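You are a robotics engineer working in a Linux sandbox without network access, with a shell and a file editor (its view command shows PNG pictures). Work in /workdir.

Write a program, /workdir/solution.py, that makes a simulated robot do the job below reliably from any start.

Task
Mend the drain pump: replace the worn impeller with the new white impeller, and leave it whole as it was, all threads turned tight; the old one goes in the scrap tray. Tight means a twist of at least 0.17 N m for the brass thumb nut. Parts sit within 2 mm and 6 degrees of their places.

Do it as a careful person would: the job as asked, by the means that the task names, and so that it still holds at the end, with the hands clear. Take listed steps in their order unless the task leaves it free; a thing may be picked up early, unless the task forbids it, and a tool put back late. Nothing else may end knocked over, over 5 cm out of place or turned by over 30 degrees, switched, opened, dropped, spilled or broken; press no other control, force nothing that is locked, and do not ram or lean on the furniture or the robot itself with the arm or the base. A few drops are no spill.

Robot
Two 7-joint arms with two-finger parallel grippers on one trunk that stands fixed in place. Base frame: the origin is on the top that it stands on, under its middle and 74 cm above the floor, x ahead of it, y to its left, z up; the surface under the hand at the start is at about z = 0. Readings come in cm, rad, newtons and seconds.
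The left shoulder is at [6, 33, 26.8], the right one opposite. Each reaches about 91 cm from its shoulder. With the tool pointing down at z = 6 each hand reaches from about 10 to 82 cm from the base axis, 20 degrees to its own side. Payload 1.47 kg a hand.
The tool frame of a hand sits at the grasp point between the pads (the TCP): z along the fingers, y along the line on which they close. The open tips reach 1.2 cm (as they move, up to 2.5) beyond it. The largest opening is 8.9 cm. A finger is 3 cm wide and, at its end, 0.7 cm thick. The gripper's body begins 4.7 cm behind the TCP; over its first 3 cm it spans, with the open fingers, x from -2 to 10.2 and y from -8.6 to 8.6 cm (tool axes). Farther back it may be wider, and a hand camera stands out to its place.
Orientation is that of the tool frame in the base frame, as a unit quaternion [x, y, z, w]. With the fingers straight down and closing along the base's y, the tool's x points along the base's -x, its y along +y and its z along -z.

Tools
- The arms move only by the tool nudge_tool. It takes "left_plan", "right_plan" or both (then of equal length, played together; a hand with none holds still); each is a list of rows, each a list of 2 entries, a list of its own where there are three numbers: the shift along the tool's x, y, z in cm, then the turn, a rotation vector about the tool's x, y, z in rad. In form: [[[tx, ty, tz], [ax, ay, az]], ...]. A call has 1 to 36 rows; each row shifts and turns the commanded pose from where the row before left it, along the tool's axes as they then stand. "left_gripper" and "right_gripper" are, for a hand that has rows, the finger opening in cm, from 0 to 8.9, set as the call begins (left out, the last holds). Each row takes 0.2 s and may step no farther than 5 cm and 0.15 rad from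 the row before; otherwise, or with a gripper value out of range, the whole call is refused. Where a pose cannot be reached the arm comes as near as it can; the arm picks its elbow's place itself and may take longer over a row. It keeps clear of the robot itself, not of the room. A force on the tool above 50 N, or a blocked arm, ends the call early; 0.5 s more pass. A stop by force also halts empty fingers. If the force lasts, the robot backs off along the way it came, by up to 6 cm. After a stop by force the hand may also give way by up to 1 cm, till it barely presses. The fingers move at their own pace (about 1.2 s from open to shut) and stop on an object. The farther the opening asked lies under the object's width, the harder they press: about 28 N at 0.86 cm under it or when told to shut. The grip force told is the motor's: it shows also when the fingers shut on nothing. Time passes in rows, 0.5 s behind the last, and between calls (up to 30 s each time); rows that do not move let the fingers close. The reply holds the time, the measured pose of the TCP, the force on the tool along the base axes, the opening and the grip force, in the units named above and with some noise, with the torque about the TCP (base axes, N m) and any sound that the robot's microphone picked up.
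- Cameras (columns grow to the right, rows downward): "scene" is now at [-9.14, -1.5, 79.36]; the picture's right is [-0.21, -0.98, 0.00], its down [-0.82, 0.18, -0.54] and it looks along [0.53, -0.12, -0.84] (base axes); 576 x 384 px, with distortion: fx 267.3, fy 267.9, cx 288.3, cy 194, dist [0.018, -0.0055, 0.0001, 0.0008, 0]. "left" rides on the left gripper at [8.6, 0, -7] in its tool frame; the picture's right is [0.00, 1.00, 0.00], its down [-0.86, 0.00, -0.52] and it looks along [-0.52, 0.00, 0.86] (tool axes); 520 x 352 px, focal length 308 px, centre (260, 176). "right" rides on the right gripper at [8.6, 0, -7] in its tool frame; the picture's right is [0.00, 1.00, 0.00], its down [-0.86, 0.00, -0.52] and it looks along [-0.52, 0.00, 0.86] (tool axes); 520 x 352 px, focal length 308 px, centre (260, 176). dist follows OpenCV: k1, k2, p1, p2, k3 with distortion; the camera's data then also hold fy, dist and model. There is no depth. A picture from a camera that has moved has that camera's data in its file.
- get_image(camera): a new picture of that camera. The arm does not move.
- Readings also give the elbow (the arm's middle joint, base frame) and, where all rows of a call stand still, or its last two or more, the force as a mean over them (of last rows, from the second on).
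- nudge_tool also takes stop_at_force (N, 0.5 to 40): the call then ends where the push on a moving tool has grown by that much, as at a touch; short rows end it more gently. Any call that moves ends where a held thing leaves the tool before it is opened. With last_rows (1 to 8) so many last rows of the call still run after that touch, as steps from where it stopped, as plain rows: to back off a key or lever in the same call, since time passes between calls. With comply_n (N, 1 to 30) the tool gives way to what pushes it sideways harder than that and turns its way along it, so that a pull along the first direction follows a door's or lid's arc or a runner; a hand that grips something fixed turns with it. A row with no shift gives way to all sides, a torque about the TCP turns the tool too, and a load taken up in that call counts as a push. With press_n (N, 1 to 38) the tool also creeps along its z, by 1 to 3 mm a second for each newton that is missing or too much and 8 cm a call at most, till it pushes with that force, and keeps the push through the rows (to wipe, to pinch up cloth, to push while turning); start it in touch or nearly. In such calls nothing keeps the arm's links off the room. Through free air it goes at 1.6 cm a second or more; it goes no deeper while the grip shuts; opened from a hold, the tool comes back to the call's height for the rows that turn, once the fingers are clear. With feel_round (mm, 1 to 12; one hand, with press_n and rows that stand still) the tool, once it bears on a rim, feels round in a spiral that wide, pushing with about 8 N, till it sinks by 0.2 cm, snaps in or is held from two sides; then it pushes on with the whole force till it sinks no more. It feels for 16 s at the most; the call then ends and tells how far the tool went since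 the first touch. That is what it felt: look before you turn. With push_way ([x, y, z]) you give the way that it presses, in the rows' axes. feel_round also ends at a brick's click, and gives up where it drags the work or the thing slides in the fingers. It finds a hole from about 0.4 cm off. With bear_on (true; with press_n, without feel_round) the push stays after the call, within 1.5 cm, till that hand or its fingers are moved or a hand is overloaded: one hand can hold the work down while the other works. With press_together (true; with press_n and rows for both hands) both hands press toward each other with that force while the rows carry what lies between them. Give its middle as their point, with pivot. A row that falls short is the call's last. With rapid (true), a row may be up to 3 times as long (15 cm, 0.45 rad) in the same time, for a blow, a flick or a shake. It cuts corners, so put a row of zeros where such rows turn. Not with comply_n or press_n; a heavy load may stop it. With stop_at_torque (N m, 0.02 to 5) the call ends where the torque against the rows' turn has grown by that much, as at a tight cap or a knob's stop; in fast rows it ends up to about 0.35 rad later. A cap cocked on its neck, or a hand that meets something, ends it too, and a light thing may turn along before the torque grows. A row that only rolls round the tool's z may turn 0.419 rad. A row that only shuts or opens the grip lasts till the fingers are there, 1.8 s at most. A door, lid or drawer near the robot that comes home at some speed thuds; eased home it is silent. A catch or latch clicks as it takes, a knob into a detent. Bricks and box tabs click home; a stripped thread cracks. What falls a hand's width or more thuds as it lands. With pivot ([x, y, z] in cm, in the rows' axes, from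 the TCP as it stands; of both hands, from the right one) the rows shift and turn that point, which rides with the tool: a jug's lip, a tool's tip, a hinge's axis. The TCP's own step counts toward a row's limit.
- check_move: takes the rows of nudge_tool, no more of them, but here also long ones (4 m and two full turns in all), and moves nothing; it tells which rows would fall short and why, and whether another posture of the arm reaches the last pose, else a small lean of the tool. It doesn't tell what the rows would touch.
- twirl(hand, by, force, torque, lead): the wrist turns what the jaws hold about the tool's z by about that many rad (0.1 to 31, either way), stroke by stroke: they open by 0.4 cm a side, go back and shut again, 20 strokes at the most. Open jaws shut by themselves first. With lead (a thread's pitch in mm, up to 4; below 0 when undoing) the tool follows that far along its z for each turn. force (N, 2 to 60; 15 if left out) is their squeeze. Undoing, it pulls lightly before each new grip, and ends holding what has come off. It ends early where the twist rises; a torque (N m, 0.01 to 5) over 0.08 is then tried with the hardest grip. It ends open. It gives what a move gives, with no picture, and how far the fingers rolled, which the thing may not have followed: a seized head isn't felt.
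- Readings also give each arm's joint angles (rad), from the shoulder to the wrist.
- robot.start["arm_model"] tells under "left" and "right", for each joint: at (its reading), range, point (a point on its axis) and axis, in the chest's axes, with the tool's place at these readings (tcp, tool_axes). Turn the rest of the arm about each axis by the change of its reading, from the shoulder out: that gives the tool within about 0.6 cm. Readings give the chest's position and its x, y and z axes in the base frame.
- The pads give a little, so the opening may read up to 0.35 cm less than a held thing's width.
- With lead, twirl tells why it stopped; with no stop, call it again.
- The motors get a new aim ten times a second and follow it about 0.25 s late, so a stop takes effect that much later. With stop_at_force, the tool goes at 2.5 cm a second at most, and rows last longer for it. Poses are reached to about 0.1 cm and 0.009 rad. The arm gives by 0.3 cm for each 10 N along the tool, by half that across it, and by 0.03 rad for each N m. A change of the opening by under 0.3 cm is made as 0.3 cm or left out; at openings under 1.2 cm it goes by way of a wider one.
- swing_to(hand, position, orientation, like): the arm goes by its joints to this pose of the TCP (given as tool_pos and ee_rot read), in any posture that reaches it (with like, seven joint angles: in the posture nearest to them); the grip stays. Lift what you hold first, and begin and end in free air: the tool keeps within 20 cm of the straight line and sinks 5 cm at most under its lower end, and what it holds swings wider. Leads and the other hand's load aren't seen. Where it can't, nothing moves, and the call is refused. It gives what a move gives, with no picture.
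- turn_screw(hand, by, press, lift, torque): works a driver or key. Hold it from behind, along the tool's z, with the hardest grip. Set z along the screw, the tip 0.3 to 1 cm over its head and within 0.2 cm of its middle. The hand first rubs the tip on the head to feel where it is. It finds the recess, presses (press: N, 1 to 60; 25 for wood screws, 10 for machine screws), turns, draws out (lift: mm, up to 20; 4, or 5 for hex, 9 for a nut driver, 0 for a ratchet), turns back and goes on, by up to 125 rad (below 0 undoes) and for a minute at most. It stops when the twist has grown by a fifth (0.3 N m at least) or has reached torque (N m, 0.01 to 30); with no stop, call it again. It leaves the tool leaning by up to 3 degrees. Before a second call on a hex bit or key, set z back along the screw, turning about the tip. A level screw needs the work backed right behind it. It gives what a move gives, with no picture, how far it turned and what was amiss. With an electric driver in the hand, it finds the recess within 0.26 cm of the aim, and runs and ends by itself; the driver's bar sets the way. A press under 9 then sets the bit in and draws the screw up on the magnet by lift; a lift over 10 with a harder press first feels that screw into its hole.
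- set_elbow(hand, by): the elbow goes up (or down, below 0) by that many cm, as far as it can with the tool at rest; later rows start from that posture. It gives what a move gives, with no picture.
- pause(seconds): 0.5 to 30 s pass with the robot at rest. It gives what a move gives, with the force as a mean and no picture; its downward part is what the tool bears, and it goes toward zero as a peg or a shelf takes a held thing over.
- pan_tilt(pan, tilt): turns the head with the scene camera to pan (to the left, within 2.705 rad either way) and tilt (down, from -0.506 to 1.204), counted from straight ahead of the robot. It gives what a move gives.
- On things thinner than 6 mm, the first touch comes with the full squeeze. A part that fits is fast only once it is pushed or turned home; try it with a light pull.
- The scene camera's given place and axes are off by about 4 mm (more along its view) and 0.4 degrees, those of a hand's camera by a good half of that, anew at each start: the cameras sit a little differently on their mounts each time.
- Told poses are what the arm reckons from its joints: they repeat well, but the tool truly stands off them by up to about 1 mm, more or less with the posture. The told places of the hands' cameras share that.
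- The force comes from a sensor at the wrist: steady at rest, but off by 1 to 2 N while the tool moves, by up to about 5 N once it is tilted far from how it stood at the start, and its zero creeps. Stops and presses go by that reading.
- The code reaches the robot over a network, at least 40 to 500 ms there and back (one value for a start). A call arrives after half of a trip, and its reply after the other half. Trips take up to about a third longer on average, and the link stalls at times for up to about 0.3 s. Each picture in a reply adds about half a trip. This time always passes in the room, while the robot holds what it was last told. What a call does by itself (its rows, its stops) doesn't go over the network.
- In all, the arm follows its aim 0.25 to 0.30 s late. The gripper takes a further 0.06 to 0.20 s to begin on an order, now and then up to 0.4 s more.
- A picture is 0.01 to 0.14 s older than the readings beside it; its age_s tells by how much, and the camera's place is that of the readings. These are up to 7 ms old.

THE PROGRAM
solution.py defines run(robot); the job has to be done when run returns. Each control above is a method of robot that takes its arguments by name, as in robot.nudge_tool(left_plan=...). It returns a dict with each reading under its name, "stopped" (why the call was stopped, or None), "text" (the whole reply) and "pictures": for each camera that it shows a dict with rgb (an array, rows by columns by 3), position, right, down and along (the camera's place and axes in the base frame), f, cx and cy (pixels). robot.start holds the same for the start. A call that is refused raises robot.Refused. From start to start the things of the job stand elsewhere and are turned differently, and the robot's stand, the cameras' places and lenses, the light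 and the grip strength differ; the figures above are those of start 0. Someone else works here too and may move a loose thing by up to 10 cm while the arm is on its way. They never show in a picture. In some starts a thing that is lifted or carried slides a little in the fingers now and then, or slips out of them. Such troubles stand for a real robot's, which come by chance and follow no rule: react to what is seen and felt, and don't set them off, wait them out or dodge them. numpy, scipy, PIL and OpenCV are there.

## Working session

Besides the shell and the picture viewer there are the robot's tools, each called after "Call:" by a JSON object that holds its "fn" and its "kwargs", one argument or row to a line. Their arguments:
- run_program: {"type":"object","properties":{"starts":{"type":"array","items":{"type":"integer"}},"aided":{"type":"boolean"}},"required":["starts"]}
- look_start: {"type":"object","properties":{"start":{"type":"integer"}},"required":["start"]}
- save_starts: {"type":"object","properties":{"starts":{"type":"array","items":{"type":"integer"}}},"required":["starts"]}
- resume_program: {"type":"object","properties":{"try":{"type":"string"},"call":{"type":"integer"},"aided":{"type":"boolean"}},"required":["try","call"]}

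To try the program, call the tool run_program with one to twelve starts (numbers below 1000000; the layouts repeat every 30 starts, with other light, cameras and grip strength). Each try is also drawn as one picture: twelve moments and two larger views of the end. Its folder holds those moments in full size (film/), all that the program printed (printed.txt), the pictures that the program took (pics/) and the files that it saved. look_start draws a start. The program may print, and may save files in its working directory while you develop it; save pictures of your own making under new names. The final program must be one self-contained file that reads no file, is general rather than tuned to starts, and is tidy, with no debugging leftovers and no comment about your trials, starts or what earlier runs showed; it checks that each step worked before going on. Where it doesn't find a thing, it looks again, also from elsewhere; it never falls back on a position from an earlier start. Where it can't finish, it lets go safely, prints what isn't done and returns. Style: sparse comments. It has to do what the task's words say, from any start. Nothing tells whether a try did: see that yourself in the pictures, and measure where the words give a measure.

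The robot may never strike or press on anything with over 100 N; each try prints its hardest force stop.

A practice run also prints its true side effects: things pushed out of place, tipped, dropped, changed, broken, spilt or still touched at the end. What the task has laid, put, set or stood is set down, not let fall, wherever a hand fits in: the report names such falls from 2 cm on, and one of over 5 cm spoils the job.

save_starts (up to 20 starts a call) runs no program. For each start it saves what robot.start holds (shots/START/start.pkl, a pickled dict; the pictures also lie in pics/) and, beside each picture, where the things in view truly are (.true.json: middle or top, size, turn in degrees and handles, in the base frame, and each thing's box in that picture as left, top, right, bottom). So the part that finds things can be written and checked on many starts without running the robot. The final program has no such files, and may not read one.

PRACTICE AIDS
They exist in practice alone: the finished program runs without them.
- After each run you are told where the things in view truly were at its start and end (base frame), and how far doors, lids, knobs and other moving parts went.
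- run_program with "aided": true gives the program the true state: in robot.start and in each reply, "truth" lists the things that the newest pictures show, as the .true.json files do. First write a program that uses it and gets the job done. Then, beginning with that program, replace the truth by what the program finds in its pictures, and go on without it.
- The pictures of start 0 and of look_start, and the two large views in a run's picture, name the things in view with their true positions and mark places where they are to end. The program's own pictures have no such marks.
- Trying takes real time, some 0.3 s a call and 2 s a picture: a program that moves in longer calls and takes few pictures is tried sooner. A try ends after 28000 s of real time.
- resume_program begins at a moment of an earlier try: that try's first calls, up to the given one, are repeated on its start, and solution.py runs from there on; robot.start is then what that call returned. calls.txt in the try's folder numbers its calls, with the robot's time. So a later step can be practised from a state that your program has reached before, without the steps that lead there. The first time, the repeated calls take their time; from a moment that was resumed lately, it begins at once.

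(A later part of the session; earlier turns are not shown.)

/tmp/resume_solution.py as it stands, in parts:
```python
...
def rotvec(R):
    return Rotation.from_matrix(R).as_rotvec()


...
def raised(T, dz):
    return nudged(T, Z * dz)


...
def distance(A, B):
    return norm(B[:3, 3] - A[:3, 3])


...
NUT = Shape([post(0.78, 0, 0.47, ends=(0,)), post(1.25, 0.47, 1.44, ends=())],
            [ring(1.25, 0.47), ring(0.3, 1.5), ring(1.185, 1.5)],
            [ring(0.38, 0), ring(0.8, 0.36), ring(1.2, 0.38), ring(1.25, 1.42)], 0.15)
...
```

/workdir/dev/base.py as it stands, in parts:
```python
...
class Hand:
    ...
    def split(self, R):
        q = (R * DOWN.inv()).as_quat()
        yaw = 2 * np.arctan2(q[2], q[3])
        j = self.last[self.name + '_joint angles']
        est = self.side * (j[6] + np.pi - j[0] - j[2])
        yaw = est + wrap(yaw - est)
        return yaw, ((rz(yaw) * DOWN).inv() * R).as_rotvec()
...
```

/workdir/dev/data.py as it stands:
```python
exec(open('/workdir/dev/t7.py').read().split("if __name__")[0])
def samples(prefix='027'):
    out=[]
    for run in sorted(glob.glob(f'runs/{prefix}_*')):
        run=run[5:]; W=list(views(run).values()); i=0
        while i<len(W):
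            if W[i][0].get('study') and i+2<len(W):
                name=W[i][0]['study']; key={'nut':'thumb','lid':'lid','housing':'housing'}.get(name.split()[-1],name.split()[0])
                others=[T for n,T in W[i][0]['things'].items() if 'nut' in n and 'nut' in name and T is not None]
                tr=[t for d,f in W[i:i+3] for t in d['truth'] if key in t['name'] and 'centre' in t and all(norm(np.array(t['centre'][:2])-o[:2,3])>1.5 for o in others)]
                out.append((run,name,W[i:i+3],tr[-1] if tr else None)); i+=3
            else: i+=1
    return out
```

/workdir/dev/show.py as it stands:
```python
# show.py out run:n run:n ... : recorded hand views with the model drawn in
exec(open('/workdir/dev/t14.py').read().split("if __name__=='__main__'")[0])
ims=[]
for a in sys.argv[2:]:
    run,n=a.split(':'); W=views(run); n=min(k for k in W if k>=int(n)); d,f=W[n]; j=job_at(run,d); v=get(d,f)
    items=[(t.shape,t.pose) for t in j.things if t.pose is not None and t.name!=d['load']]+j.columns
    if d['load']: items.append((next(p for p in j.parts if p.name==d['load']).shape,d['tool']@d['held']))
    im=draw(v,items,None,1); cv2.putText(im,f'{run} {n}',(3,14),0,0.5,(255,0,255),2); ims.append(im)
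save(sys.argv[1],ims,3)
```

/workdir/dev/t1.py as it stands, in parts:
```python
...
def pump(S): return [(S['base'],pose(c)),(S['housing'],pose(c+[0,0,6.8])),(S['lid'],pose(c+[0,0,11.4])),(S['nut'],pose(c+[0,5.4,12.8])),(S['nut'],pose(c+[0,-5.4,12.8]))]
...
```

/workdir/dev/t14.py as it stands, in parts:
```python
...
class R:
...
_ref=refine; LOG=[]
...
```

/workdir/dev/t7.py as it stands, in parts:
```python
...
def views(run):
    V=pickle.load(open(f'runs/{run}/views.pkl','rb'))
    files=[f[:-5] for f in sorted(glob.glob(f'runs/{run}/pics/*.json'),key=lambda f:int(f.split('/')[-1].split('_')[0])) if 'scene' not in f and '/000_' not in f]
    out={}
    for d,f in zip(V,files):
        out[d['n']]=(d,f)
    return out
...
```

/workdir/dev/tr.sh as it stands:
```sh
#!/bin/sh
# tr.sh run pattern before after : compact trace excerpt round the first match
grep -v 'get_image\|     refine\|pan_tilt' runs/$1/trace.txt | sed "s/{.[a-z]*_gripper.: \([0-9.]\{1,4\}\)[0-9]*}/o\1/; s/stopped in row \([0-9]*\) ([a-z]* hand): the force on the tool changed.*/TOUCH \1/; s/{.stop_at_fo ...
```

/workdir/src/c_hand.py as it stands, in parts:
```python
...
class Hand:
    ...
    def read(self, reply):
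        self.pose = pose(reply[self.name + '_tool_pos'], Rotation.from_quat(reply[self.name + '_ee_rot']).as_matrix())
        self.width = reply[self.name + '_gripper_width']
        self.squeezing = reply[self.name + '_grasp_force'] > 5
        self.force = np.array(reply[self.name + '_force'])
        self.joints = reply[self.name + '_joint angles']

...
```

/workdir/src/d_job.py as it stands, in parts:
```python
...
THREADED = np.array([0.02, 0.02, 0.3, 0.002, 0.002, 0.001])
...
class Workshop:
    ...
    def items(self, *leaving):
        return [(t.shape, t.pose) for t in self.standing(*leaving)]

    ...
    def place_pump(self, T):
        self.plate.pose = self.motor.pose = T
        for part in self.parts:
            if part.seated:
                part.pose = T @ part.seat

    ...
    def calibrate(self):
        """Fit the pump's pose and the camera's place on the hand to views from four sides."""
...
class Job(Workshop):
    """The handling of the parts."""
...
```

Call:
{"fn": "run_program", "kwargs": {
  "starts": [110,111,112,113,114,115,116,117,118,119],
  "aided": true
}}

```text
start 110: the program ran to its end; ended at 1235 s after 396 calls; force stops 0; side effects: none; picture: runs/047_start110/film.png
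truly, at the start (base frame, cm): white impeller middle [35.1, 24.9, 1.2], turned 17.0 degrees; pump housing middle [30.3, -5.0, 9.4], turned -90.0 degrees; inlet lid middle [31.8, -5.0, 13.6], turned -90.0 degrees; brass thumb nut middle [31.8, 0.4, 13.5], turned -90.0 degrees; brass thumb nut middle [31.8, -10.4, 13.5], turned -90.0 degrees; scrap tray inside top [24.4, -43.3, 0.3], turned -77.0 degrees; leaflet middle [52.7, -11.3, 13.3], turned -94.0 degrees
truly, at the end (base frame, cm): pump housing middle [30.4, -4.9, 9.4], turned -90.0 degrees; inlet lid middle [31.8, -5.0, 13.6], turned -90.0 degrees; brass thumb nut middle [31.8, 0.4, 13.6], turned 36.0 degrees; brass thumb nut middle [31.8, -10.4, 13.6], turned 29.0 degrees; worn impeller middle [24.4, -43.1, 1.6], turned -77.0 degrees; scrap tray inside top [24.4, -43.3, 0.3], turned -77.0 degrees; leaflet middle [52.7, -11.3, 13.3], turned -94.0 degrees; scrap tray middle [24.4, -43.3, 1.4], turned -77.0 degrees
TORQUE first thumb nut peak 0.39 0.32 0.05 0.12 0.34 0.35 0.25 0.37 0.39 0.39 0.27 0.39 0.37 0.12 0.16 0.34 0.12 0.06 0.21 0.13 0.26 0.17 0.22
TORQUE second thumb nut peak 0.37 0.22 0.37 0.12 0.03 0.15 0.08 0.27 0.31 0.03 0.12 0.28 0.15 0.22 0.17 -0.01 0.19 0.09 0.04 0.04 0.14 0.14 0.05
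cpu 25

start 111: the program ran to its end; ended at 1278 s after 400 calls; force stops 0; side effects: none; picture: runs/047_start111/film.png
truly, at the start (base frame, cm): white impeller middle [47.4, 29.8, 1.2], turned -45.0 degrees; pump housing middle [30.3, 5.0, 9.4], turned -90.0 degrees; inlet lid middle [31.8, 5.0, 13.6], turned -90.0 degrees; brass thumb nut middle [31.8, 10.4, 13.5], turned -90.0 degrees; brass thumb nut middle [31.8, -0.4, 13.5], turned -90.0 degrees; scrap tray inside top [22.2, -25.6, 0.3], turned -71.0 degrees; leaflet middle [54.2, -3.1, 13.3], turned -82.0 degrees
truly, at the end (base frame, cm): pump housing middle [30.4, 5.0, 9.4], turned -90.0 degrees; inlet lid middle [31.9, 5.0, 13.6], turned -90.0 degrees; brass thumb nut middle [31.8, 10.4, 13.6], turned -116.0 degrees; brass thumb nut middle [31.8, -0.4, 13.6], turned -50.0 degrees; worn impeller middle [22.6, -25.3, 1.6], turned -118.0 degrees; scrap tray inside top [22.3, -25.6, 0.3], turned -71.0 degrees; leaflet middle [54.2, -3.1, 13.3], turned -82.0 degrees; scrap tray middle [22.3, -25.6, 1.4], turned -71.0 degrees
TORQUE first thumb nut peak 0.04 -0.03 -0.07 -0.2 -0.22 -0.19 0.04 -0.17 -0.01 -0.05 -0.25 0.03 -0.27 -0.21 0.01 -0.05 -0.31 -0.06 -0.01 -0.03 -0.16 -0.05 -0.07
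TORQUE second thumb nut peak 0.1 -0.15 -0.02 -0.01 0.1 -0.11 -0.1 0.01 -0.16 0.02 0.08 -0.23 -0.15 -0.04 0.02 -0.22 -0.01 -0.01 -0.11 -0.22 -0.3 -0.01 0.0
cpu 25

start 112: the program ran to its end; ended at 1268 s after 387 calls; force stops 0; side effects: none; picture: runs/047_start112/film.png
truly, at the start (base frame, cm): white impeller middle [30.3, 0.3, 1.2], turned -138.0 degrees; pump housing middle [35.3, -10.0, 9.4], turned -90.0 degrees; inlet lid middle [36.8, -10.0, 13.6], turned -90.0 degrees; brass thumb nut middle [36.8, -4.6, 13.5], turned -90.0 degrees; brass thumb nut middle [36.8, -15.4, 13.5], turned -90.0 degrees; scrap tray inside top [31.7, -34.3, 0.3], turned -77.0 degrees; leaflet middle [56.1, 2.5, 13.3], turned -76.0 degrees; scrap tray middle [31.7, -34.3, 1.4], turned -77.0 degrees
truly, at the end (base frame, cm): pump housing middle [35.4, -10.0, 9.4], turned -90.0 degrees; inlet lid middle [36.8, -9.9, 13.6], turned -90.0 degrees; brass thumb nut middle [36.8, -4.6, 13.6], turned -47.0 degrees; brass thumb nut middle [36.8, -15.4, 13.6], turned -94.0 degrees; worn impeller middle [32.1, -33.8, 1.6], turned -122.0 degrees; scrap tray inside top [31.7, -34.3, 0.3], turned -77.0 degrees; scrap tray middle [31.7, -34.3, 1.4], turned -77.0 degrees; leaflet middle [56.1, 2.5, 13.3], turned -76.0 degrees
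TORQUE first thumb nut peak 0.29 0.26 0.1 0.13 0.14 0.19 0.11 0.24 0.09 0.12 0.2 0.19 0.15 0.22 0.06 0.11 0.11 0.22 0.2 0.24 0.11 0.29 0.25
TORQUE second thumb nut peak 0.3 -0.15 0.06 0.02 -0.04 0.13 -0.06 0.14 0.18 0.22 0.12 0.04 0.24 0.05 0.21 0.28 0.24 0.04 0.3 0.06 0.18 0.2 0.21
cpu 24

start 113: the program ran to its end; ended at 1267 s after 380 calls; force stops 0; side effects: none; picture: runs/047_start113/film.png
truly, at the start (base frame, cm): white impeller middle [38.5, 22.7, 1.2], turned -29.0 degrees; pump housing middle [30.3, 10.0, 9.4], turned -90.0 degrees; inlet lid middle [31.8, 10.0, 13.6], turned -90.0 degrees; brass thumb nut middle [31.8, 15.4, 13.5], turned -90.0 degrees; brass thumb nut middle [31.8, 4.6, 13.5], turned -90.0 degrees; scrap tray inside top [35.4, -26.1, 0.3], turned -61.0 degrees; leaflet middle [59.7, 1.8, 13.3], turned -95.0 degrees
truly, at the end (base frame, cm): white impeller middle [31.8, 10.0, 7.9], turned -1.0 degrees; pump housing middle [30.3, 10.1, 9.4], turned -90.0 degrees; inlet lid middle [31.8, 10.1, 13.6], turned -90.0 degrees; brass thumb nut middle [31.8, 15.4, 13.6], turned 89.0 degrees; brass thumb nut middle [31.8, 4.6, 13.6], turned 83.0 degrees; worn impeller middle [35.7, -25.9, 1.6], turned -150.0 degrees; scrap tray inside top [35.4, -26.1, 0.3], turned -61.0 degrees; leaflet middle [59.7, 1.8, 13.3], turned -95.0 degrees; scrap tray middle [35.4, -26.1, 1.4], turned -61.0 degrees
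TORQUE first thumb nut peak 0.46 0.14 0.37 0.13 0.3 0.46 0.21 0.35 0.27 0.36 0.19 0.19 0.11 0.07 0.1 0.08 0.1 0.16 0.27 0.18 0.3 0.11 0.14
TORQUE second thumb nut peak 0.43 0.04 0.02 0.24 0.01 -0.04 0.2 0.24 0.21 0.29 0.22 0.06 0.16 0.34 0.3 0.27 0.41 0.21 0.17 0.25 0.43 0.32 0.36
cpu 24

start 114: the program ran to its end; ended at 1249 s after 397 calls; force stops 0; side effects: none; picture: runs/047_start114/film.png
truly, at the start (base frame, cm): white impeller middle [19.8, 5.7, 1.2], turned 42.0 degrees; pump housing middle [30.3, 0.0, 9.4], turned -90.0 degrees; inlet lid middle [31.8, 0.0, 13.6], turned -90.0 degrees; brass thumb nut middle [31.8, 5.4, 13.5], turned -90.0 degrees; brass thumb nut middle [31.8, -5.4, 13.5], turned -90.0 degrees; worn impeller middle [31.8, 0.0, 8.0], turned -90.0 degrees; scrap tray inside top [29.4, -30.3, 0.3], turned -103.0 degrees; leaflet middle [54.9, -10.8, 13.3], turned -103.0 degrees; scrap tray middle [29.4, -30.3, 1.4], turned -103.0 degrees
truly, at the end (base frame, cm): white impeller middle [31.8, 0.0, 7.9], turned 0.0 degrees; pump housing middle [30.3, -0.1, 9.4], turned -90.0 degrees; inlet lid middle [31.8, 0.0, 13.6], turned -90.0 degrees; brass thumb nut middle [31.8, 5.4, 13.6], turned 25.0 degrees; brass thumb nut middle [31.8, -5.4, 13.6], turned 103.0 degrees; worn impeller middle [30.0, -30.1, 1.6], turned -146.0 degrees; scrap tray inside top [29.4, -30.3, 0.3], turned -103.0 degrees; leaflet middle [54.9, -10.8, 13.3], turned -103.0 degrees; scrap tray middle [29.4, -30.3, 1.4], turned -103.0 degrees
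TORQUE first thumb nut peak 0.25 0.14 0.23 0.16 0.15 0.08 0.1 0.04 0.14 0.17 0.09 0.01 0.05 0.01 0.11 0.19 0.18 0.16 0.11 0.14 0.25 0.25 0.22
TORQUE second thumb nut peak 0.49 0.1 0.24 0.3 0.36 0.26 0.37 0.4 0.43 0.49 0.46 0.38 0.39 0.35 0.41 0.37 0.46 0.4 0.43 0.28 0.39 0.31 0.4
cpu 25

start 115: the program ran to its end; ended at 1223 s after 381 calls; force stops 0; side effects: none; picture: runs/047_start115/film.png
truly, at the start (base frame, cm): white impeller middle [35.8, 24.2, 1.2], turned 99.0 degrees; pump housing middle [35.3, 10.0, 9.4], turned -90.0 degrees; inlet lid middle [36.8, 10.0, 13.6], turned -90.0 degrees; brass thumb nut middle [36.8, 15.4, 13.5], turned -90.0 degrees; brass thumb nut middle [36.8, 4.6, 13.5], turned -90.0 degrees; scrap tray inside top [33.1, -5.2, 0.3], turned -93.0 degrees; scrap tray middle [33.1, -5.2, 1.4], turned -93.0 degrees; leaflet middle [63.9, 9.1, 13.3], turned -99.0 degrees
truly, at the end (base frame, cm): pump housing middle [35.4, 10.0, 9.4], turned -90.0 degrees; inlet lid middle [36.7, 10.0, 13.6], turned -90.0 degrees; brass thumb nut middle [36.8, 15.4, 13.6], turned 58.0 degrees; brass thumb nut middle [36.8, 4.6, 13.6], turned 56.0 degrees; worn impeller middle [33.2, -5.4, 1.6], turned -93.0 degrees; scrap tray inside top [33.1, -5.2, 0.3], turned -93.0 degrees; scrap tray middle [33.1, -5.2, 1.4], turned -93.0 degrees; leaflet middle [63.9, 9.1, 13.3], turned -99.0 degrees
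TORQUE first thumb nut peak 0.15 0.03 -0.07 -0.28 -0.13 -0.02 -0.05 -0.12 -0.03 -0.14 -0.06 -0.15 -0.24 -0.06 -0.06 -0.07 0.02 0.02 -0.09 -0.05 0.07 -0.09 0.15
TORQUE second thumb nut peak 0.23 0.17 0.22 0.0 0.18 0.04 0.23 0.15 -0.02 0.08 -0.01 0.21 0.2 -0.03 0.11 -0.06 0.08 0.13 0.07 0.12 -0.03 0.07 -0.15
cpu 24

start 116: the program ran to its end; ended at 1462 s after 539 calls; force stops 0; side effects: none; picture: runs/047_start116/film.png
truly, at the start (base frame, cm): white impeller middle [37.5, 9.5, 1.2], turned 152.0 degrees; pump housing middle [35.3, -5.0, 9.4], turned -90.0 degrees; inlet lid middle [36.8, -5.0, 13.6], turned -90.0 degrees; brass thumb nut middle [36.8, 0.4, 13.5], turned -90.0 degrees; brass thumb nut middle [36.8, -10.4, 13.5], turned -90.0 degrees; scrap tray inside top [45.9, -31.0, 0.3], turned -101.0 degrees; leaflet middle [61.5, 7.4, 13.3], turned -78.0 degrees
truly, at the end (base frame, cm): pump housing middle [35.3, -5.0, 9.4], turned -90.0 degrees; inlet lid middle [36.8, -5.0, 13.6], turned -90.0 degrees; brass thumb nut middle [36.8, 0.4, 13.6], turned 3.0 degrees; brass thumb nut middle [36.8, -10.4, 13.6], turned -21.0 degrees; worn impeller middle [46.4, -30.8, 1.6], turned -145.0 degrees; scrap tray inside top [45.9, -31.0, 0.3], turned -101.0 degrees; scrap tray middle [45.9, -31.0, 1.4], turned -101.0 degrees; leaflet middle [61.5, 7.4, 13.3], turned -78.0 degrees
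the white impeller is not on its seat.
the fingers met something on the way to the white impeller.
the white impeller is not on its seat.
the white impeller is not on its seat.
the housing is not where it was.
TORQUE first thumb nut peak 0.29 0.23 0.22 0.1 0.1 0.12 0.29 0.01 0.07 0.09 0.2 0.27 0.13 0.12 0.08 0.17 0.07 0.06 0.12 0.06 0.11 0.06 0.06
TORQUE second thumb nut peak 0.17 -0.01 0.02 0.17 0.04 -0.11 0.15 0.08 -0.01 0.1 -0.15 -0.13 0.01 -0.09 -0.09 -0.13 -0.01 -0.09 -0.05 0.0 0.01 -0.08 -0.23
cpu 35

start 117: the program ran to its end; ended at 1274 s after 393 calls; force stops 0; side effects: none; picture: runs/047_start117/film.png
truly, at the start (base frame, cm): white impeller middle [26.2, 24.4, 1.2], turned -67.0 degrees; pump housing middle [35.3, 15.0, 9.4], turned -90.0 degrees; inlet lid middle [36.8, 15.0, 13.6], turned -90.0 degrees; brass thumb nut middle [36.8, 20.4, 13.5], turned -90.0 degrees; brass thumb nut middle [36.8, 9.6, 13.5], turned -90.0 degrees; scrap tray inside top [30.2, -19.4, 0.3], turned -80.0 degrees; leaflet middle [56.8, 20.5, 13.3], turned -87.0 degrees; scrap tray middle [30.2, -19.4, 1.4], turned -80.0 degrees
truly, at the end (base frame, cm): pump housing middle [35.4, 15.0, 9.4], turned -90.0 degrees; inlet lid middle [36.8, 15.0, 13.6], turned -90.0 degrees; brass thumb nut middle [36.8, 20.4, 13.6], turned -114.0 degrees; brass thumb nut middle [36.8, 9.6, 13.6], turned -36.0 degrees; worn impeller middle [29.9, -19.8, 1.6], turned -125.0 degrees; scrap tray inside top [30.2, -19.4, 0.3], turned -80.0 degrees; leaflet middle [56.8, 20.5, 13.3], turned -87.0 degrees; scrap tray middle [30.2, -19.4, 1.4], turned -80.0 degrees; laundry soap box middle [17.8, -87.0, 1.6], turned -86.0 degrees; mending kit box middle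 [27.8, -87.0, 1.2], turned -93.0 degrees
TORQUE first thumb nut peak 0.17 0.1 -0.01 -0.13 0.14 -0.12 -0.05 -0.12 -0.07 -0.09 0.09 0.17 0.17 -0.1 0.01 0.03 0.13 -0.11 0.08 -0.01 -0.14 -0.05 0.01
TORQUE second thumb nut peak 0.23 0.17 0.23 0.23 0.2 0.08 0.02 0.0 0.06 0.11 -0.05 0.09 0.19 -0.08 -0.02 0.16 -0.02 -0.01 -0.14 -0.07 0.13 0.04 0.22
cpu 24

start 118: the program ran to its end; ended at 1914 s after 661 calls; force stops 0; side effects: none; picture: runs/047_start118/film.png
truly, at the start (base frame, cm): white impeller middle [41.3, 28.4, 1.2], turned 103.0 degrees; pump housing middle [35.3, -5.0, 9.4], turned -90.0 degrees; inlet lid middle [36.8, -5.0, 13.6], turned -90.0 degrees; brass thumb nut middle [36.8, 0.4, 13.5], turned -90.0 degrees; brass thumb nut middle [36.8, -10.4, 13.5], turned -90.0 degrees; scrap tray inside top [24.1, -36.3, 0.3], turned -120.0 degrees; leaflet middle [59.1, -11.9, 13.3], turned -92.0 degrees
truly, at the end (base frame, cm): pump housing middle [35.3, -5.0, 9.4], turned -90.0 degrees; inlet lid middle [36.9, -5.0, 13.6], turned -90.0 degrees; brass thumb nut middle [36.8, 0.4, 13.6], turned -77.0 degrees; brass thumb nut middle [36.8, -10.4, 13.6], turned 93.0 degrees; worn impeller middle [24.3, -36.4, 1.6], turned -122.0 degrees; scrap tray inside top [24.0, -36.5, 0.3], turned -121.0 degrees; leaflet middle [59.1, -11.9, 13.3], turned -92.0 degrees; scrap tray middle [24.0, -36.5, 1.4], turned -121.0 degrees
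the first thumb nut slipped out of the fingers.
there was no room to grip the first thumb nut.
there was no room to grip the first thumb nut.
there was no room to grip the first thumb nut.
there was no room to grip the first thumb nut.
the first thumb nut may not stand upright yet.
the first thumb nut may not stand upright yet.
the lid slipped out of the fingers.
TORQUE first thumb nut peak 0.3 0.11 0.15 0.09 0.25 0.12 0.08 0.12 0.21 0.1 0.03 0.03 0.18 0.16 0.19 0.21 0.18 0.3 0.21 0.21 0.18 0.17 0.25
TORQUE second thumb nut peak 0.27 -0.05 0.02 0.27 0.01 0.12 -0.02 0.13 0.25 0.14 0.1 0.06 -0.05 0.04 0.17 -0.09 0.1 0.13 -0.02 -0.11 0.05 -0.08 -0.05
cpu 78

start 119: the program ran to its end; ended at 1479 s after 493 calls; force stops 0; side effects: none; picture: runs/047_start119/film.png
truly, at the start (base frame, cm): white impeller middle [21.0, 17.1, 1.2], turned 95.0 degrees; pump housing middle [35.3, 0.0, 9.4], turned -90.0 degrees; inlet lid middle [36.8, 0.0, 13.6], turned -90.0 degrees; brass thumb nut middle [36.8, 5.4, 13.5], turned -90.0 degrees; brass thumb nut middle [36.8, -5.4, 13.5], turned -90.0 degrees; scrap tray inside top [42.8, -38.8, 0.3], turned -50.0 degrees; leaflet middle [57.9, 10.8, 13.3], turned -95.0 degrees; scrap tray middle [42.8, -38.8, 1.4], turned -50.0 degrees
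truly, at the end (base frame, cm): pump housing middle [35.4, 0.0, 9.4], turned -90.0 degrees; inlet lid middle [36.9, -0.1, 13.6], turned -90.0 degrees; brass thumb nut middle [36.8, 5.4, 13.6], turned -58.0 degrees; brass thumb nut middle [36.8, -5.4, 13.6], turned 159.0 degrees; worn impeller middle [42.9, -38.4, 1.6], turned -142.0 degrees; scrap tray inside top [42.8, -38.8, 0.3], turned -50.0 degrees; leaflet middle [57.9, 10.8, 13.3], turned -95.0 degrees; scrap tray middle [42.8, -38.8, 1.4], turned -50.0 degrees
the first thumb nut slipped out of the fingers.
the first thumb nut may not stand upright yet.
the left arm did not get to its goal.
the first thumb nut may not stand upright yet.
TORQUE first thumb nut peak 0.25 0.25 0.19 0.03 0.01 -0.03 0.12 -0.06 0.13 0.04 0.04 0.17 0.08 0.12 0.13 -0.02 -0.08 0.01 0.0 0.02 -0.01 -0.03 0.09
TORQUE second thumb nut peak 0.26 0.01 -0.04 0.12 0.07 0.18 0.18 -0.02 0.02 -0.12 0.13 -0.13 -0.1 -0.12 0.07 -0.14 0.11 -0.04 -0.09 0.21 0.26 0.0 0.11
cpu 46
```

```bash
cd /workdir && W=135 dev/tr.sh 047_start116 '== fit white' 0 40 | sed 's/ w[0-9.]* g[0-9.]* j.*\]//'; for r in runs/047_*; do echo -n "$(basename $r): "; awk '/== push_home/{f=1} /== check_seat/{f=0} f' $r/trace.txt | grep ' n1  ' | sed 's/.* p\[[^,]*, [^,]*, \([0-9.]*\)\].*F\[\([^]]*\)\].*/\1 \2/; s/,//g' | awk '{l=sqrt($2*$2+$3*$3); if(l>m)m=l; if($4>z)z=$4; if($1<11.9&&!d)d=p; p=$4; last=$0; n++} END{printf "n%d maxlat %.1f maxF %.1f went at %s | last %s\n", n, m, z, d, last}'; done
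```

```text
== fit white impeller t615
#146 r n11  t618 p[36.71,-5.0,13.19] y-1.55 l[0.0,-0.0] F[0.5,1.0,-0.4] 
   held True [-0.01,0.04,2.64] [-0.0,-0.004,3.138] [36.74,-5.02,10.55] yaw 91.1 tilt 0.3 [([36.8,-5.0,11.7],-179.0,0,[10.5,12.8])]
#148 r n2  t619 p[36.76,-4.89,11.67] y-1.55 l[0.0,-0.0] F[0.4,0.6,-0.5] 
#149 r n11 f8 t622 p[36.73,-4.94,10.26] y-1.55 l[0.0,-0.0] F[1.4,1.5,-4.8] TOUCH 8
#150 r n8 f20 t624 p[36.77,-4.94,9.59] y-1.55 l[0.0,-0.0] F[-7.2,-5.5,14.8] 
#151 r n1 o5.4 t626 p[36.77,-4.95,9.59] y-1.55 l[0.0,0.0] F[0.3,1.3,-0.6] 
== push_home white impeller t626
#152 r n6 f15 t629 p[36.74,-4.95,13.91] y-1.55 l[0.0,0.0] F[0.2,1.0,-0.4] 
#153 r n1 o0.0 t630 p[36.75,-4.95,13.53] y-1.55 l[0.0,0.0] F[0.5,1.0,-0.5] 
#154 r n1 o0.0 t631 p[36.76,-4.94,13.55] y-1.55 l[0.0,0.0] F[0.4,1.0,-0.5] 
#155 r n13 f6 t634 p[36.79,-4.89,11.7] y-1.55 l[0.0,0.0] F[0.4,1.1,-0.2] TOUCH 12
#156 r n1  t635 p[36.79,-4.89,11.7] y-1.55 l[0.0,0.0] F[-1.3,-0.5,4.5] 
#157 r n1  t636 p[36.78,-4.89,11.69] y-1.55 l[-0.0,0.0] F[-1.5,-0.5,9.5] 
#158 r n1  t637 p[36.79,-4.89,11.66] y-1.55 l[-0.0,0.0] F[-2.8,-1.6,13.2] 
#159 r n1  t638 p[36.75,-4.89,11.53] y-1.55 l[-0.01,0.0] F[-1.8,-0.1,15.0] 
#160 r n1  t638 p[36.74,-4.89,11.52] y-1.55 l[-0.01,0.0] F[-2.0,-2.0,20.5] 
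#161 r n1  t639 p[36.74,-4.89,11.52] y-1.55 l[-0.01,0.0] F[-3.8,-1.5,24.5] 
#162 r n1  t640 p[36.73,-4.9,11.52] y-1.55 l[-0.02,0.01] F[-2.6,-2.0,28.5] 
#163 r n1  t641 p[36.72,-4.91,11.52] y-1.55 l[-0.02,0.01] F[-2.3,-1.3,31.1] 
#164 r n1  t642 p[36.72,-4.91,11.51] y-1.55 l[-0.02,0.01] F[-4.6,-1.6,37.2] 
#165 r n1  t643 p[36.71,-4.92,11.51] y-1.55 l[-0.03,0.01] F[-0.2,-1.1,35.5] 
#166 r n1  t644 p[36.71,-4.92,11.51] y-1.55 l[-0.02,0.02] F[-1.8,-0.3,39.2] 
#167 r n1  t644 p[36.7,-4.92,11.51] y-1.55 l[-0.03,0.02] F[0.5,-0.1,38.5] 
#168 r n1  t645 p[36.7,-4.93,11.51] y-1.55 l[-0.03,0.02] F[-0.3,1.2,40.0] 
#169 r n5  t647 p[36.62,-5.02,13.4] y-1.56 l[0.0,0.0] F[0.4,0.9,-0.4] 
#170 r n1 o5.4 t649 p[36.62,-5.02,13.39] y-1.56 l[0.0,0.0] F[0.5,0.8,-0.4] 
#171 r n6 f15 t652 p[36.68,-4.99,19.42] y-1.56 l[0.0,0.0] F[0.7,1.0,-0.5] 
== check_seat white impeller t652
!! check_seat: the white impeller is not on its seat [([36.8,-5.0,8.0],-180.0,0,[6.8,9.1])]
Trying again: the white impeller is not on its seat.
#173 r n6 f15 t655 p[36.71,-5.07,25.44] y-1.56 l[0.0,0.0] F[0.8,1.0,-0.4] 
== fetch white impeller t655
   grip right [36.73,-4.93,9.44] [3.15,0.0,0.0,-0.0] 4.2 cpu 0.1
#175 r n14 o5.4 t659 p[36.83,-4.88,15.45] y3.16 l[-0.0,-0.0] F[0.5,1.0,-0.5] 
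   recognised white impeller [36.77,-4.93,6.81] yaw 1.1 tilt 0.0 [([36.8,-5.0,8.0],-180.0,0,[6.8,9.1])]
#177 r n2  t661 p[36.76,-4.97,12.39] y3.16 l[-0.0,-0.0] F[0.1,0.6,-0.4] 
#178 r n8 f6 t662 p[36.82,-4.91,11.28] y3.16 l[0.0,-0.0] F[-0.1,0.2,0.6] TOUCH 5
!! fetch: the fingers met something on the way to the white impeller [([36.8,-5.0,8.0],-180.0,0,[6.8,9.1])]
Trying again: the fingers met something on the way to the white impeller.
#179 r n7 f15 t665 p[36.76,-4.94,17.33] y3.16 l[-0.0,-0.0] F[0.7,1.1,-0.5] 
047_start110: n14 maxlat 5.2 maxF 40.7 went at 4.7 | last 11.51 1.3 0.2 40.0
047_start111: n13 maxlat 6.1 maxF 40.2 went at 4.9 | last 11.5 0.7 0.1 40.2
047_start112: n15 maxlat 4.5 maxF 41.1 went at 5.1 | last 11.52 0.1 1.2 40.3
047_start113: n16 maxlat 5.2 maxF 40.0 went at 21.3 | last 11.5 -0.5 0.2 39.6
047_start114: n12 maxlat 6.0 maxF 40.5 went at 5.4 | last 11.49 -0.3 -0.6 40.5
047_start115: n16 maxlat 5.6 maxF 40.1 went at 19.0 | last 11.47 0.2 1.1 40.0
047_start116: n57 maxlat 7.3 maxF 45.9 went at 4.5 | last 11.49 -1.6 0.2 44.3
047_start117: n18 maxlat 6.1 maxF 41.5 went at 22.6 | last 11.47 -0.5 1.3 41.5
047_start118: n16 maxlat 5.2 maxF 40.7 went at 19.6 | last 11.5 -0.2 2.1 40.7
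047_start119: n16 maxlat 7.2 maxF 42.0 went at 5.0 | last 11.48 -0.2 -0.6 41.2
```

```bash
cd /workdir && grep -A3 '== check_seat white' runs/047_start116/trace.txt | cut -c1-140; for p in white housing lid thumb; do echo "$p:"; grep -h -A8 "== check_seat.*$p" runs/04[2467]_*/trace.txt | awk '/== check_seat/{f=1;s=""} f&&/refine/{s=$2; m=$0; sub(/.*moved/,"",m)} f&&/now|!!/{printf "%s%s ", s, (/!!/?"!"m:""); f=0}'; echo; done; python dev/show.py v/x.png 047_start116:172 047_start116:222 047_start116:290
```

```text
== check_seat white impeller t652
#172 get_image {'camera': 'right'}
     refine 0.79 [36.81, -4.82, 6.97] yaw 91.1 tilt 0.2 moved [0.08, 0.11, 0.17]
!! check_seat: the white impeller is not on its seat [([36.8, -5.0, 8.0], -180.0, 0, [6.8, 9.1])]
--
== check_seat white impeller t713
#215 get_image {'camera': 'right'}
     refine 0.80 [36.81, -4.83, 6.99] yaw 0.4 tilt 0.2 moved [0.08, 0.1, 0.19]
!! check_seat: the white impeller is not on its seat [([36.8, -5.0, 8.0], 180.0, 0, [6.8, 9.1])]
--
== check_seat white impeller t762
#254 get_image {'camera': 'right'}
     refine 0.80 [36.79, -4.82, 6.96] yaw 0.6 tilt 0.1 moved [0.06, 0.11, 0.16]
!! check_seat: the white impeller is not on its seat [([36.8, -5.0, 7.9], 180.0, 0, [6.8, 9.1])]
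--
== check_seat white impeller t840
#304 get_image {'camera': 'left'}
     refine 0.83 [36.79, -5.04, 6.81] yaw 0.2 tilt 0.3 moved [-0.01, -0.06, 0.01]
   now [36.8, -4.98, 6.79] yaw -0.2 tilt 0.0 [([36.8, -5.0, 7.9], -180.0, 0, [6.8, 9.1])]
white:
0.79 0.83 0.81 0.79 0.76 0.85 0.82 0.82 0.76! [-0.0, -0.06, 0.38] 0.77! [0.02, -0.13, 0.43] 0.80! [-0.01, -0.08, 0.49] 0.80! [0.0, -0.11, 0.39] 0.74! [-0.01, -0.09, 0.37] 0.76! [-0.0, -0.09, 0.35] 0.81! [-0.0, -0.01, 0.38] 0.78! [0.03, 0.06, 0.36] 0.61! [0.03, 0.13, 0.22] 0.78 0.84 0.75 0.84 0.77 0.86 0.83 0.83 0.84 0.77 0.77 0.84 0.79 0.83 0.83 0.80 0.83 0.80 0.75 0.82 0.83 0.79! [0.08, 0.11, 0.17] 0.80! [0.08, 0.1, 0.19] 0.80! [0.06, 0.11, 0.16] 0.83 0.80 0.82 0.86 
housing:
0.67 0.68 0.67 0.62 0.62 0.62 0.70 0.71 0.66 0.74 0.64 0.66 0.61 0.67 0.71 0.71 0.71 0.64 0.67 0.65 0.67 0.65 0.71 0.65 0.68 0.63 0.64 0.72 0.66 0.69 0.63 0.74 0.65 
lid:
0.78 0.75 0.77 0.77 0.69 0.78 0.75 0.76 0.79 0.75 0.77 0.74 0.70 0.78 0.75 0.74 0.76 0.75 0.69 0.77 0.78 0.78 0.75 0.79 0.80 0.77 0.67 0.74 0.83 0.78 0.80 0.75 0.79 
thumb:
0.60 0.71 0.70 0.67 0.61 0.66 0.56 0.70 0.49 0.56 0.71 0.76 0.76 0.78 0.75 0.73 0.71 0.68 0.63 0.71 0.62 0.53 0.67 0.75 0.59 0.69 0.80 0.81 0.67 0.69 0.66 0.67 0.66 0.76 0.71 0.68 0.62 0.74 0.75 0.79 0.75 0.72 0.69 0.66 0.69 0.75 0.75 0.69 0.82 0.77 0.71 0.75 0.65 0.59 0.72 0.70 0.78 0.78 0.79 0.78 0.76 0.74 0.72 0.76 0.78 0.78 
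```

View /workdir/v/x.png

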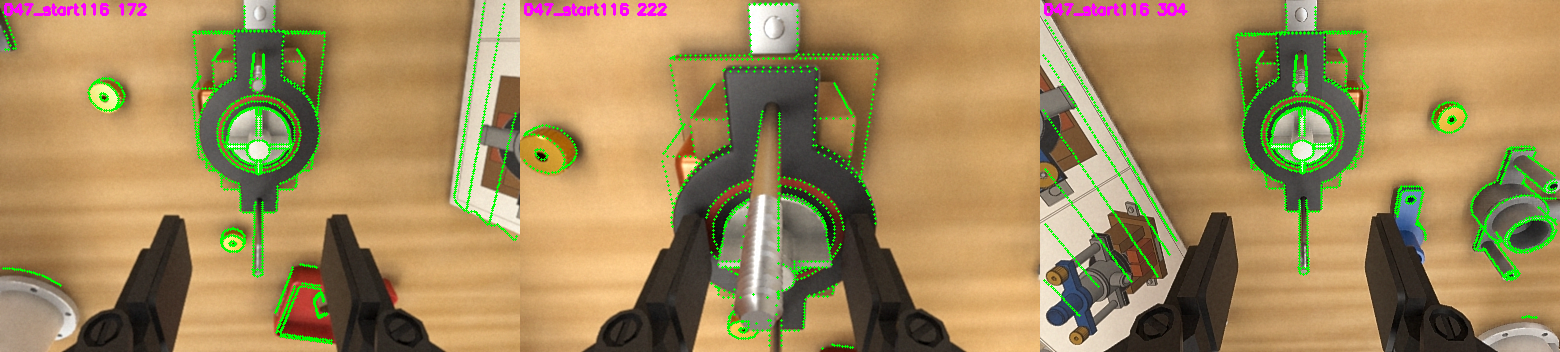

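```bash
cd /workdir && cat > dev/t26.py <<'EOF'
# calibrate offline from each run's first four hand views; judge by the nut's offset in the close views
exec(open('/workdir/dev/t14.py').read().split("if __name__=='__main__'")[0])
_adj = adjust
def job(run):
    W = sorted(views(run).items()); first = W[:4]; d0 = first[0][1][0]
    j = Job(R()); hand = j.hand = next(h for h in j.hands if h.name == d0['hand']); hand.mount = nominal = inv(d0['tool']) @ d0['camera']
    V = [get(*w) for n, w in first]; j.circle = lambda *a: V; j.place_pump(d0['things']['pump'])
    close = [w for n, w in W if w[0]['hand'] == hand.name and not w[0]['load'] and abs(w[0]['width'] - 3.7) < 0.2 and 15 < w[0]['tool'][2,3] < 16.6][:5]
    return j, hand, close, nominal
def judge(j, hand, close):
    out = []
    for d, f in close:
        v = get(d, f); v.camera = v.tool @ hand.mount; nut = min(j.nuts, key=lambda p: distance(d['tool'], j.plate.pose @ p.seat)); others = j.items(nut)
        T, s = max((_ref([v], NUT, raised(j.plate.pose @ nut.seat, up), THREADED, others) for up in (0, 0.35, 0.7)), key=lambda f: f[1])
        A, t = _ref([v], NUT, T, [0.3, 0.3, 0.3, 0.002, 0.002, 0.001], others)
        out.append([s, *(d['tool'][:3,:3].T @ (A[:3,3] - T[:3,3]))])
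    return np.round(np.mean(out, 0), 2)
if __name__ == '__main__':
  for run in sys.argv[1:]:
    j, hand, close, nominal = job(run); S = []
    def adjust(scene, spread, *a):
        x, s = _adj(scene, spread, *a)
        if len(x) > 6: S.append(round(s, 3))
        return x, s
    for k in range(3):
        S.clear(); j.calibrate(); print(run, k, max(S), np.round((inv(nominal) @ hand.mount)[:3,3], 2), np.round(rotvec((inv(nominal) @ hand.mount)[:3,:3]), 4), np.round(hand.pump[:3,3], 2), judge(j, hand, close))
EOF
python dev/t26.py 047_start116 044_start96 042_start72 042_start67 047_start110
```

```text
047_start116 0 0.628 [ 0.15 -0.16 -0.1 ] [ 0.0015 -0.0008 -0.0039] [36.73 -4.93 -0.  ] [ 0.68  0.06  0.   -0.06]
047_start116 1 0.628 [ 0.14 -0.17 -0.1 ] [ 0.0013 -0.     -0.0058] [36.73 -4.93 -0.  ] [ 0.67  0.07  0.   -0.06]
047_start116 2 0.629 [ 0.13 -0.16 -0.1 ] [ 0.0014  0.001  -0.0075] [36.73 -4.93 -0.  ] [ 0.66  0.07  0.   -0.06]
044_start96 0 0.572 [-0.01 -0.03 -0.64] [-0.0034 -0.004  -0.0025] [ 2.679e+01 -4.990e+00 -1.000e-02] [ 0.63  0.1   0.01 -0.1 ]
044_start96 1 0.571 [-0.   -0.04 -0.66] [-0.0039 -0.0042 -0.0021] [ 2.679e+01 -4.990e+00 -1.000e-02] [ 0.62  0.11  0.01 -0.11]
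044_start96 2 0.571 [-0.   -0.04 -0.66] [-0.004  -0.0045 -0.0019] [ 2.679e+01 -4.990e+00 -1.000e-02] [ 0.62  0.11  0.01 -0.11]
042_start72 0 0.551 [-0.   -0.18  0.08] [ 0.0023 -0.005  -0.0029] [ 3.676e+01 -4.970e+00  1.000e-02] [ 0.68  0.08  0.   -0.07]
042_start72 1 0.551 [ 0.   -0.18  0.08] [ 0.0024 -0.0052 -0.003 ] [ 3.676e+01 -4.970e+00  1.000e-02] [ 0.68  0.08  0.   -0.07]
042_start72 2 0.551 [ 0.   -0.18  0.08] [ 0.0023 -0.0052 -0.003 ] [ 3.676e+01 -4.970e+00  1.000e-02] [ 0.68  0.08  0.   -0.07]
042_start67 0 0.579 [ 0.11 -0.02 -0.29] [-0.0024 -0.0032 -0.005 ] [ 3.183e+01 -5.000e+00 -1.000e-02] [ 0.61  0.13  0.01 -0.12]
042_start67 1 0.578 [ 0.11 -0.02 -0.29] [-0.0025 -0.0025 -0.0068] [ 3.183e+01 -5.000e+00 -1.000e-02] [ 0.56  0.13  0.02 -0.13]
042_start67 2 0.577 [ 0.09 -0.02 -0.29] [-0.0024 -0.0016 -0.0083] [31.83 -5.   -0.  ] [ 0.51  0.13  0.03 -0.13]
047_start110 0 0.634 [-0.13 -0.02  0.27] [ 0.0012 -0.0028 -0.0032] [ 3.184e+01 -4.980e+00  1.000e-02] [ 0.67  0.1   0.   -0.1 ]
047_start110 1 0.634 [-0.14 -0.01  0.27] [ 0.0014 -0.0018 -0.0049] [ 3.184e+01 -4.980e+00  1.000e-02] [ 0.66  0.1   0.01 -0.1 ]
047_start110 2 0.635 [-0.16 -0.01  0.27] [ 0.0014 -0.0008 -0.0065] [ 3.184e+01 -4.980e+00  1.000e-02] [ 0.65  0.1   0.01 -0.1 ]
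```

```bash
cd /workdir && python - <<'EOF'
import glob, re, numpy as np, collections
D = collections.defaultdict(list)
for f in glob.glob('runs/04[2467]_*/trace.txt') + glob.glob('runs/028_*/trace.txt'):
    L = open(f).read().split('\n')
    for i, l in enumerate(L):
        if l.startswith('== check_seat'):
            k = i + 2; R = []
            while L[k].startswith('     refine'): R.append(L[k]); k += 1
            name = l.split()[-2]
            if name == 'nut':
                r = max(R[:3], key=lambda r: float(r.split()[1])); D[name].append(abs(eval(re.search(r'\[.*?\]', r).group())[2] - 12.8))
            elif 'now' in L[k] or '116' in f: D[name].append(np.linalg.norm(eval(R[0].split('moved')[1])))
for k, v in D.items(): print(k, len(v), np.round(np.sort(v)[-8:], 2), np.round(np.median(v), 2))
EOF
W=200 dev/tr.sh 047_start119 'did not get to its goal' 9 8
```

```text
impeller 46 [0.14 0.16 0.16 0.18 0.18 0.2  0.22 0.23] 0.09
housing 43 [0.12 0.12 0.12 0.13 0.13 0.13 0.14 0.14] 0.08
lid 43 [0.12 0.12 0.12 0.12 0.12 0.13 0.13 0.15] 0.08
nut 86 [0.09 0.1  0.11 0.11 0.11 0.12 0.12 0.12] 0.04
   held True [-0.69,-0.0,1.24] [3.036,0.808,0.002] [17.59,-5.28,3.16] yaw 18.6 tilt 116.8 [([17.1,-4.8,2.9],-155.0,117,[1.0,4.8]),([36.8,-5.4,13.5],-90.0,0,[12.8,14.3])]
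#81 l n10 f4 t350 p[18.01,-6.03,2.87] y-0.55 l[-0.33,1.05] F[0.9,-2.6,1.7] w2.45 g27.8 j[0.7,1.2,0.7,1.3,-0.2,1.9,-2.3] TOUCH 10
#82 l n1 o3.65 t352 p[17.99,-6.0,2.94] y-0.55 l[-0.32,1.06] F[1.2,-1.4,3.7] w3.63 g0.2 j[0.7,1.2,0.7,1.3,-0.2,1.9,-2.3] 
#83 l n7 f15 t354 p[21.5,-10.0,5.6] y-0.55 l[-0.33,1.05] F[1.0,-2.6,1.0] w3.69 g0.1 j[0.8,1.3,0.7,0.9,-0.2,2.1,-2.3] 
!! set_down: the first thumb nut may not stand upright yet [([17.6,-5.2,1.3],-132.0,90,[-0.5,3.0]),([36.8,-5.4,13.5],-90.0,0,[12.8,14.3])]
Trying again: the first thumb nut may not stand upright yet.
#84 l n7 f15 t356 p[22.87,-11.47,6.64] y-0.54 l[-0.33,1.05] F[1.1,-2.5,0.8] w3.69 g0.0 j[1.0,1.5,0.6,0.4,-0.2,2.4,-2.4] left hand out of reach,approached as far as the arm can: row 3 (row 3: the arm i
== find first thumb nut t356
#85 l n14 o7.0 t358 p[22.7,-11.33,15.45] y-0.54 l[-0.33,1.05] F[1.0,-2.6,1.0] w6.97 g0.0 j[1.0,1.3,0.5,0.4,-0.0,2.5,-2.3] left hand out of reach,approached as far as the arm can: row 4 (row 4: the arm
!! find: the left arm did not get to its goal [([17.6,-5.2,1.3],-132.0,90,[-0.5,3.0]),([36.8,-5.4,13.5],-90.0,0,[12.8,14.3])]
Trying again: the left arm did not get to its goal.
#86 l n6 f15 t358 p[22.69,-11.32,15.41] y-0.54 l[-0.33,1.05] F[0.9,-2.6,1.0] w6.97 g0.1 j[1.0,1.3,0.5,0.4,-0.0,2.5,-2.3] left hand out of reach,approached as far as the arm can: row 1 (row 1: the arm 
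== find first thumb nut t358
#87 l n11 o7.0 t362 p[17.76,-5.24,25.07] y-0.68 l[0.0,-0.0] F[-0.1,-0.2,0.0] w6.97 g0.1 j[0.6,-0.3,0.6,2.2,0.2,1.2,-2.7] 
#89 l n12 o7.0 t365 p[17.6,-5.29,24.94] y0.83 l[0.0,0.0] F[0.2,0.0,0.0] w6.97 g0.1 j[0.4,-0.4,0.8,2.2,0.3,1.2,-1.3] 
#91 l n12 o7.0 t369 p[17.57,-5.29,24.88] y2.33 l[0.0,-0.0] F[0.1,0.0,0.1] w6.97 g0.1 j[0.1,-0.5,1.0,2.2,0.4,1.2,0.1] 
#93 set_e l n0 {'by': 20} t370 p[17.56,-5.28,24.92] y2.33 l[0.0,-0.0] F[0.2,0.0,0.0] w6.97 g0.1 j[0.7,-0.3,0.5,2.2,0.1,1.2,0.3] left hand out of reach,approached as far as the arm can: row 1
#94 l n12 o7.0 t374 p[17.63,-5.29,25.06] y3.83 l[-0.0,0.0] F[0.2,-0.1,0.1] w6.97 g0.0 j[0.5,-0.3,0.7,2.2,0.2,1.2,1.8] 
```

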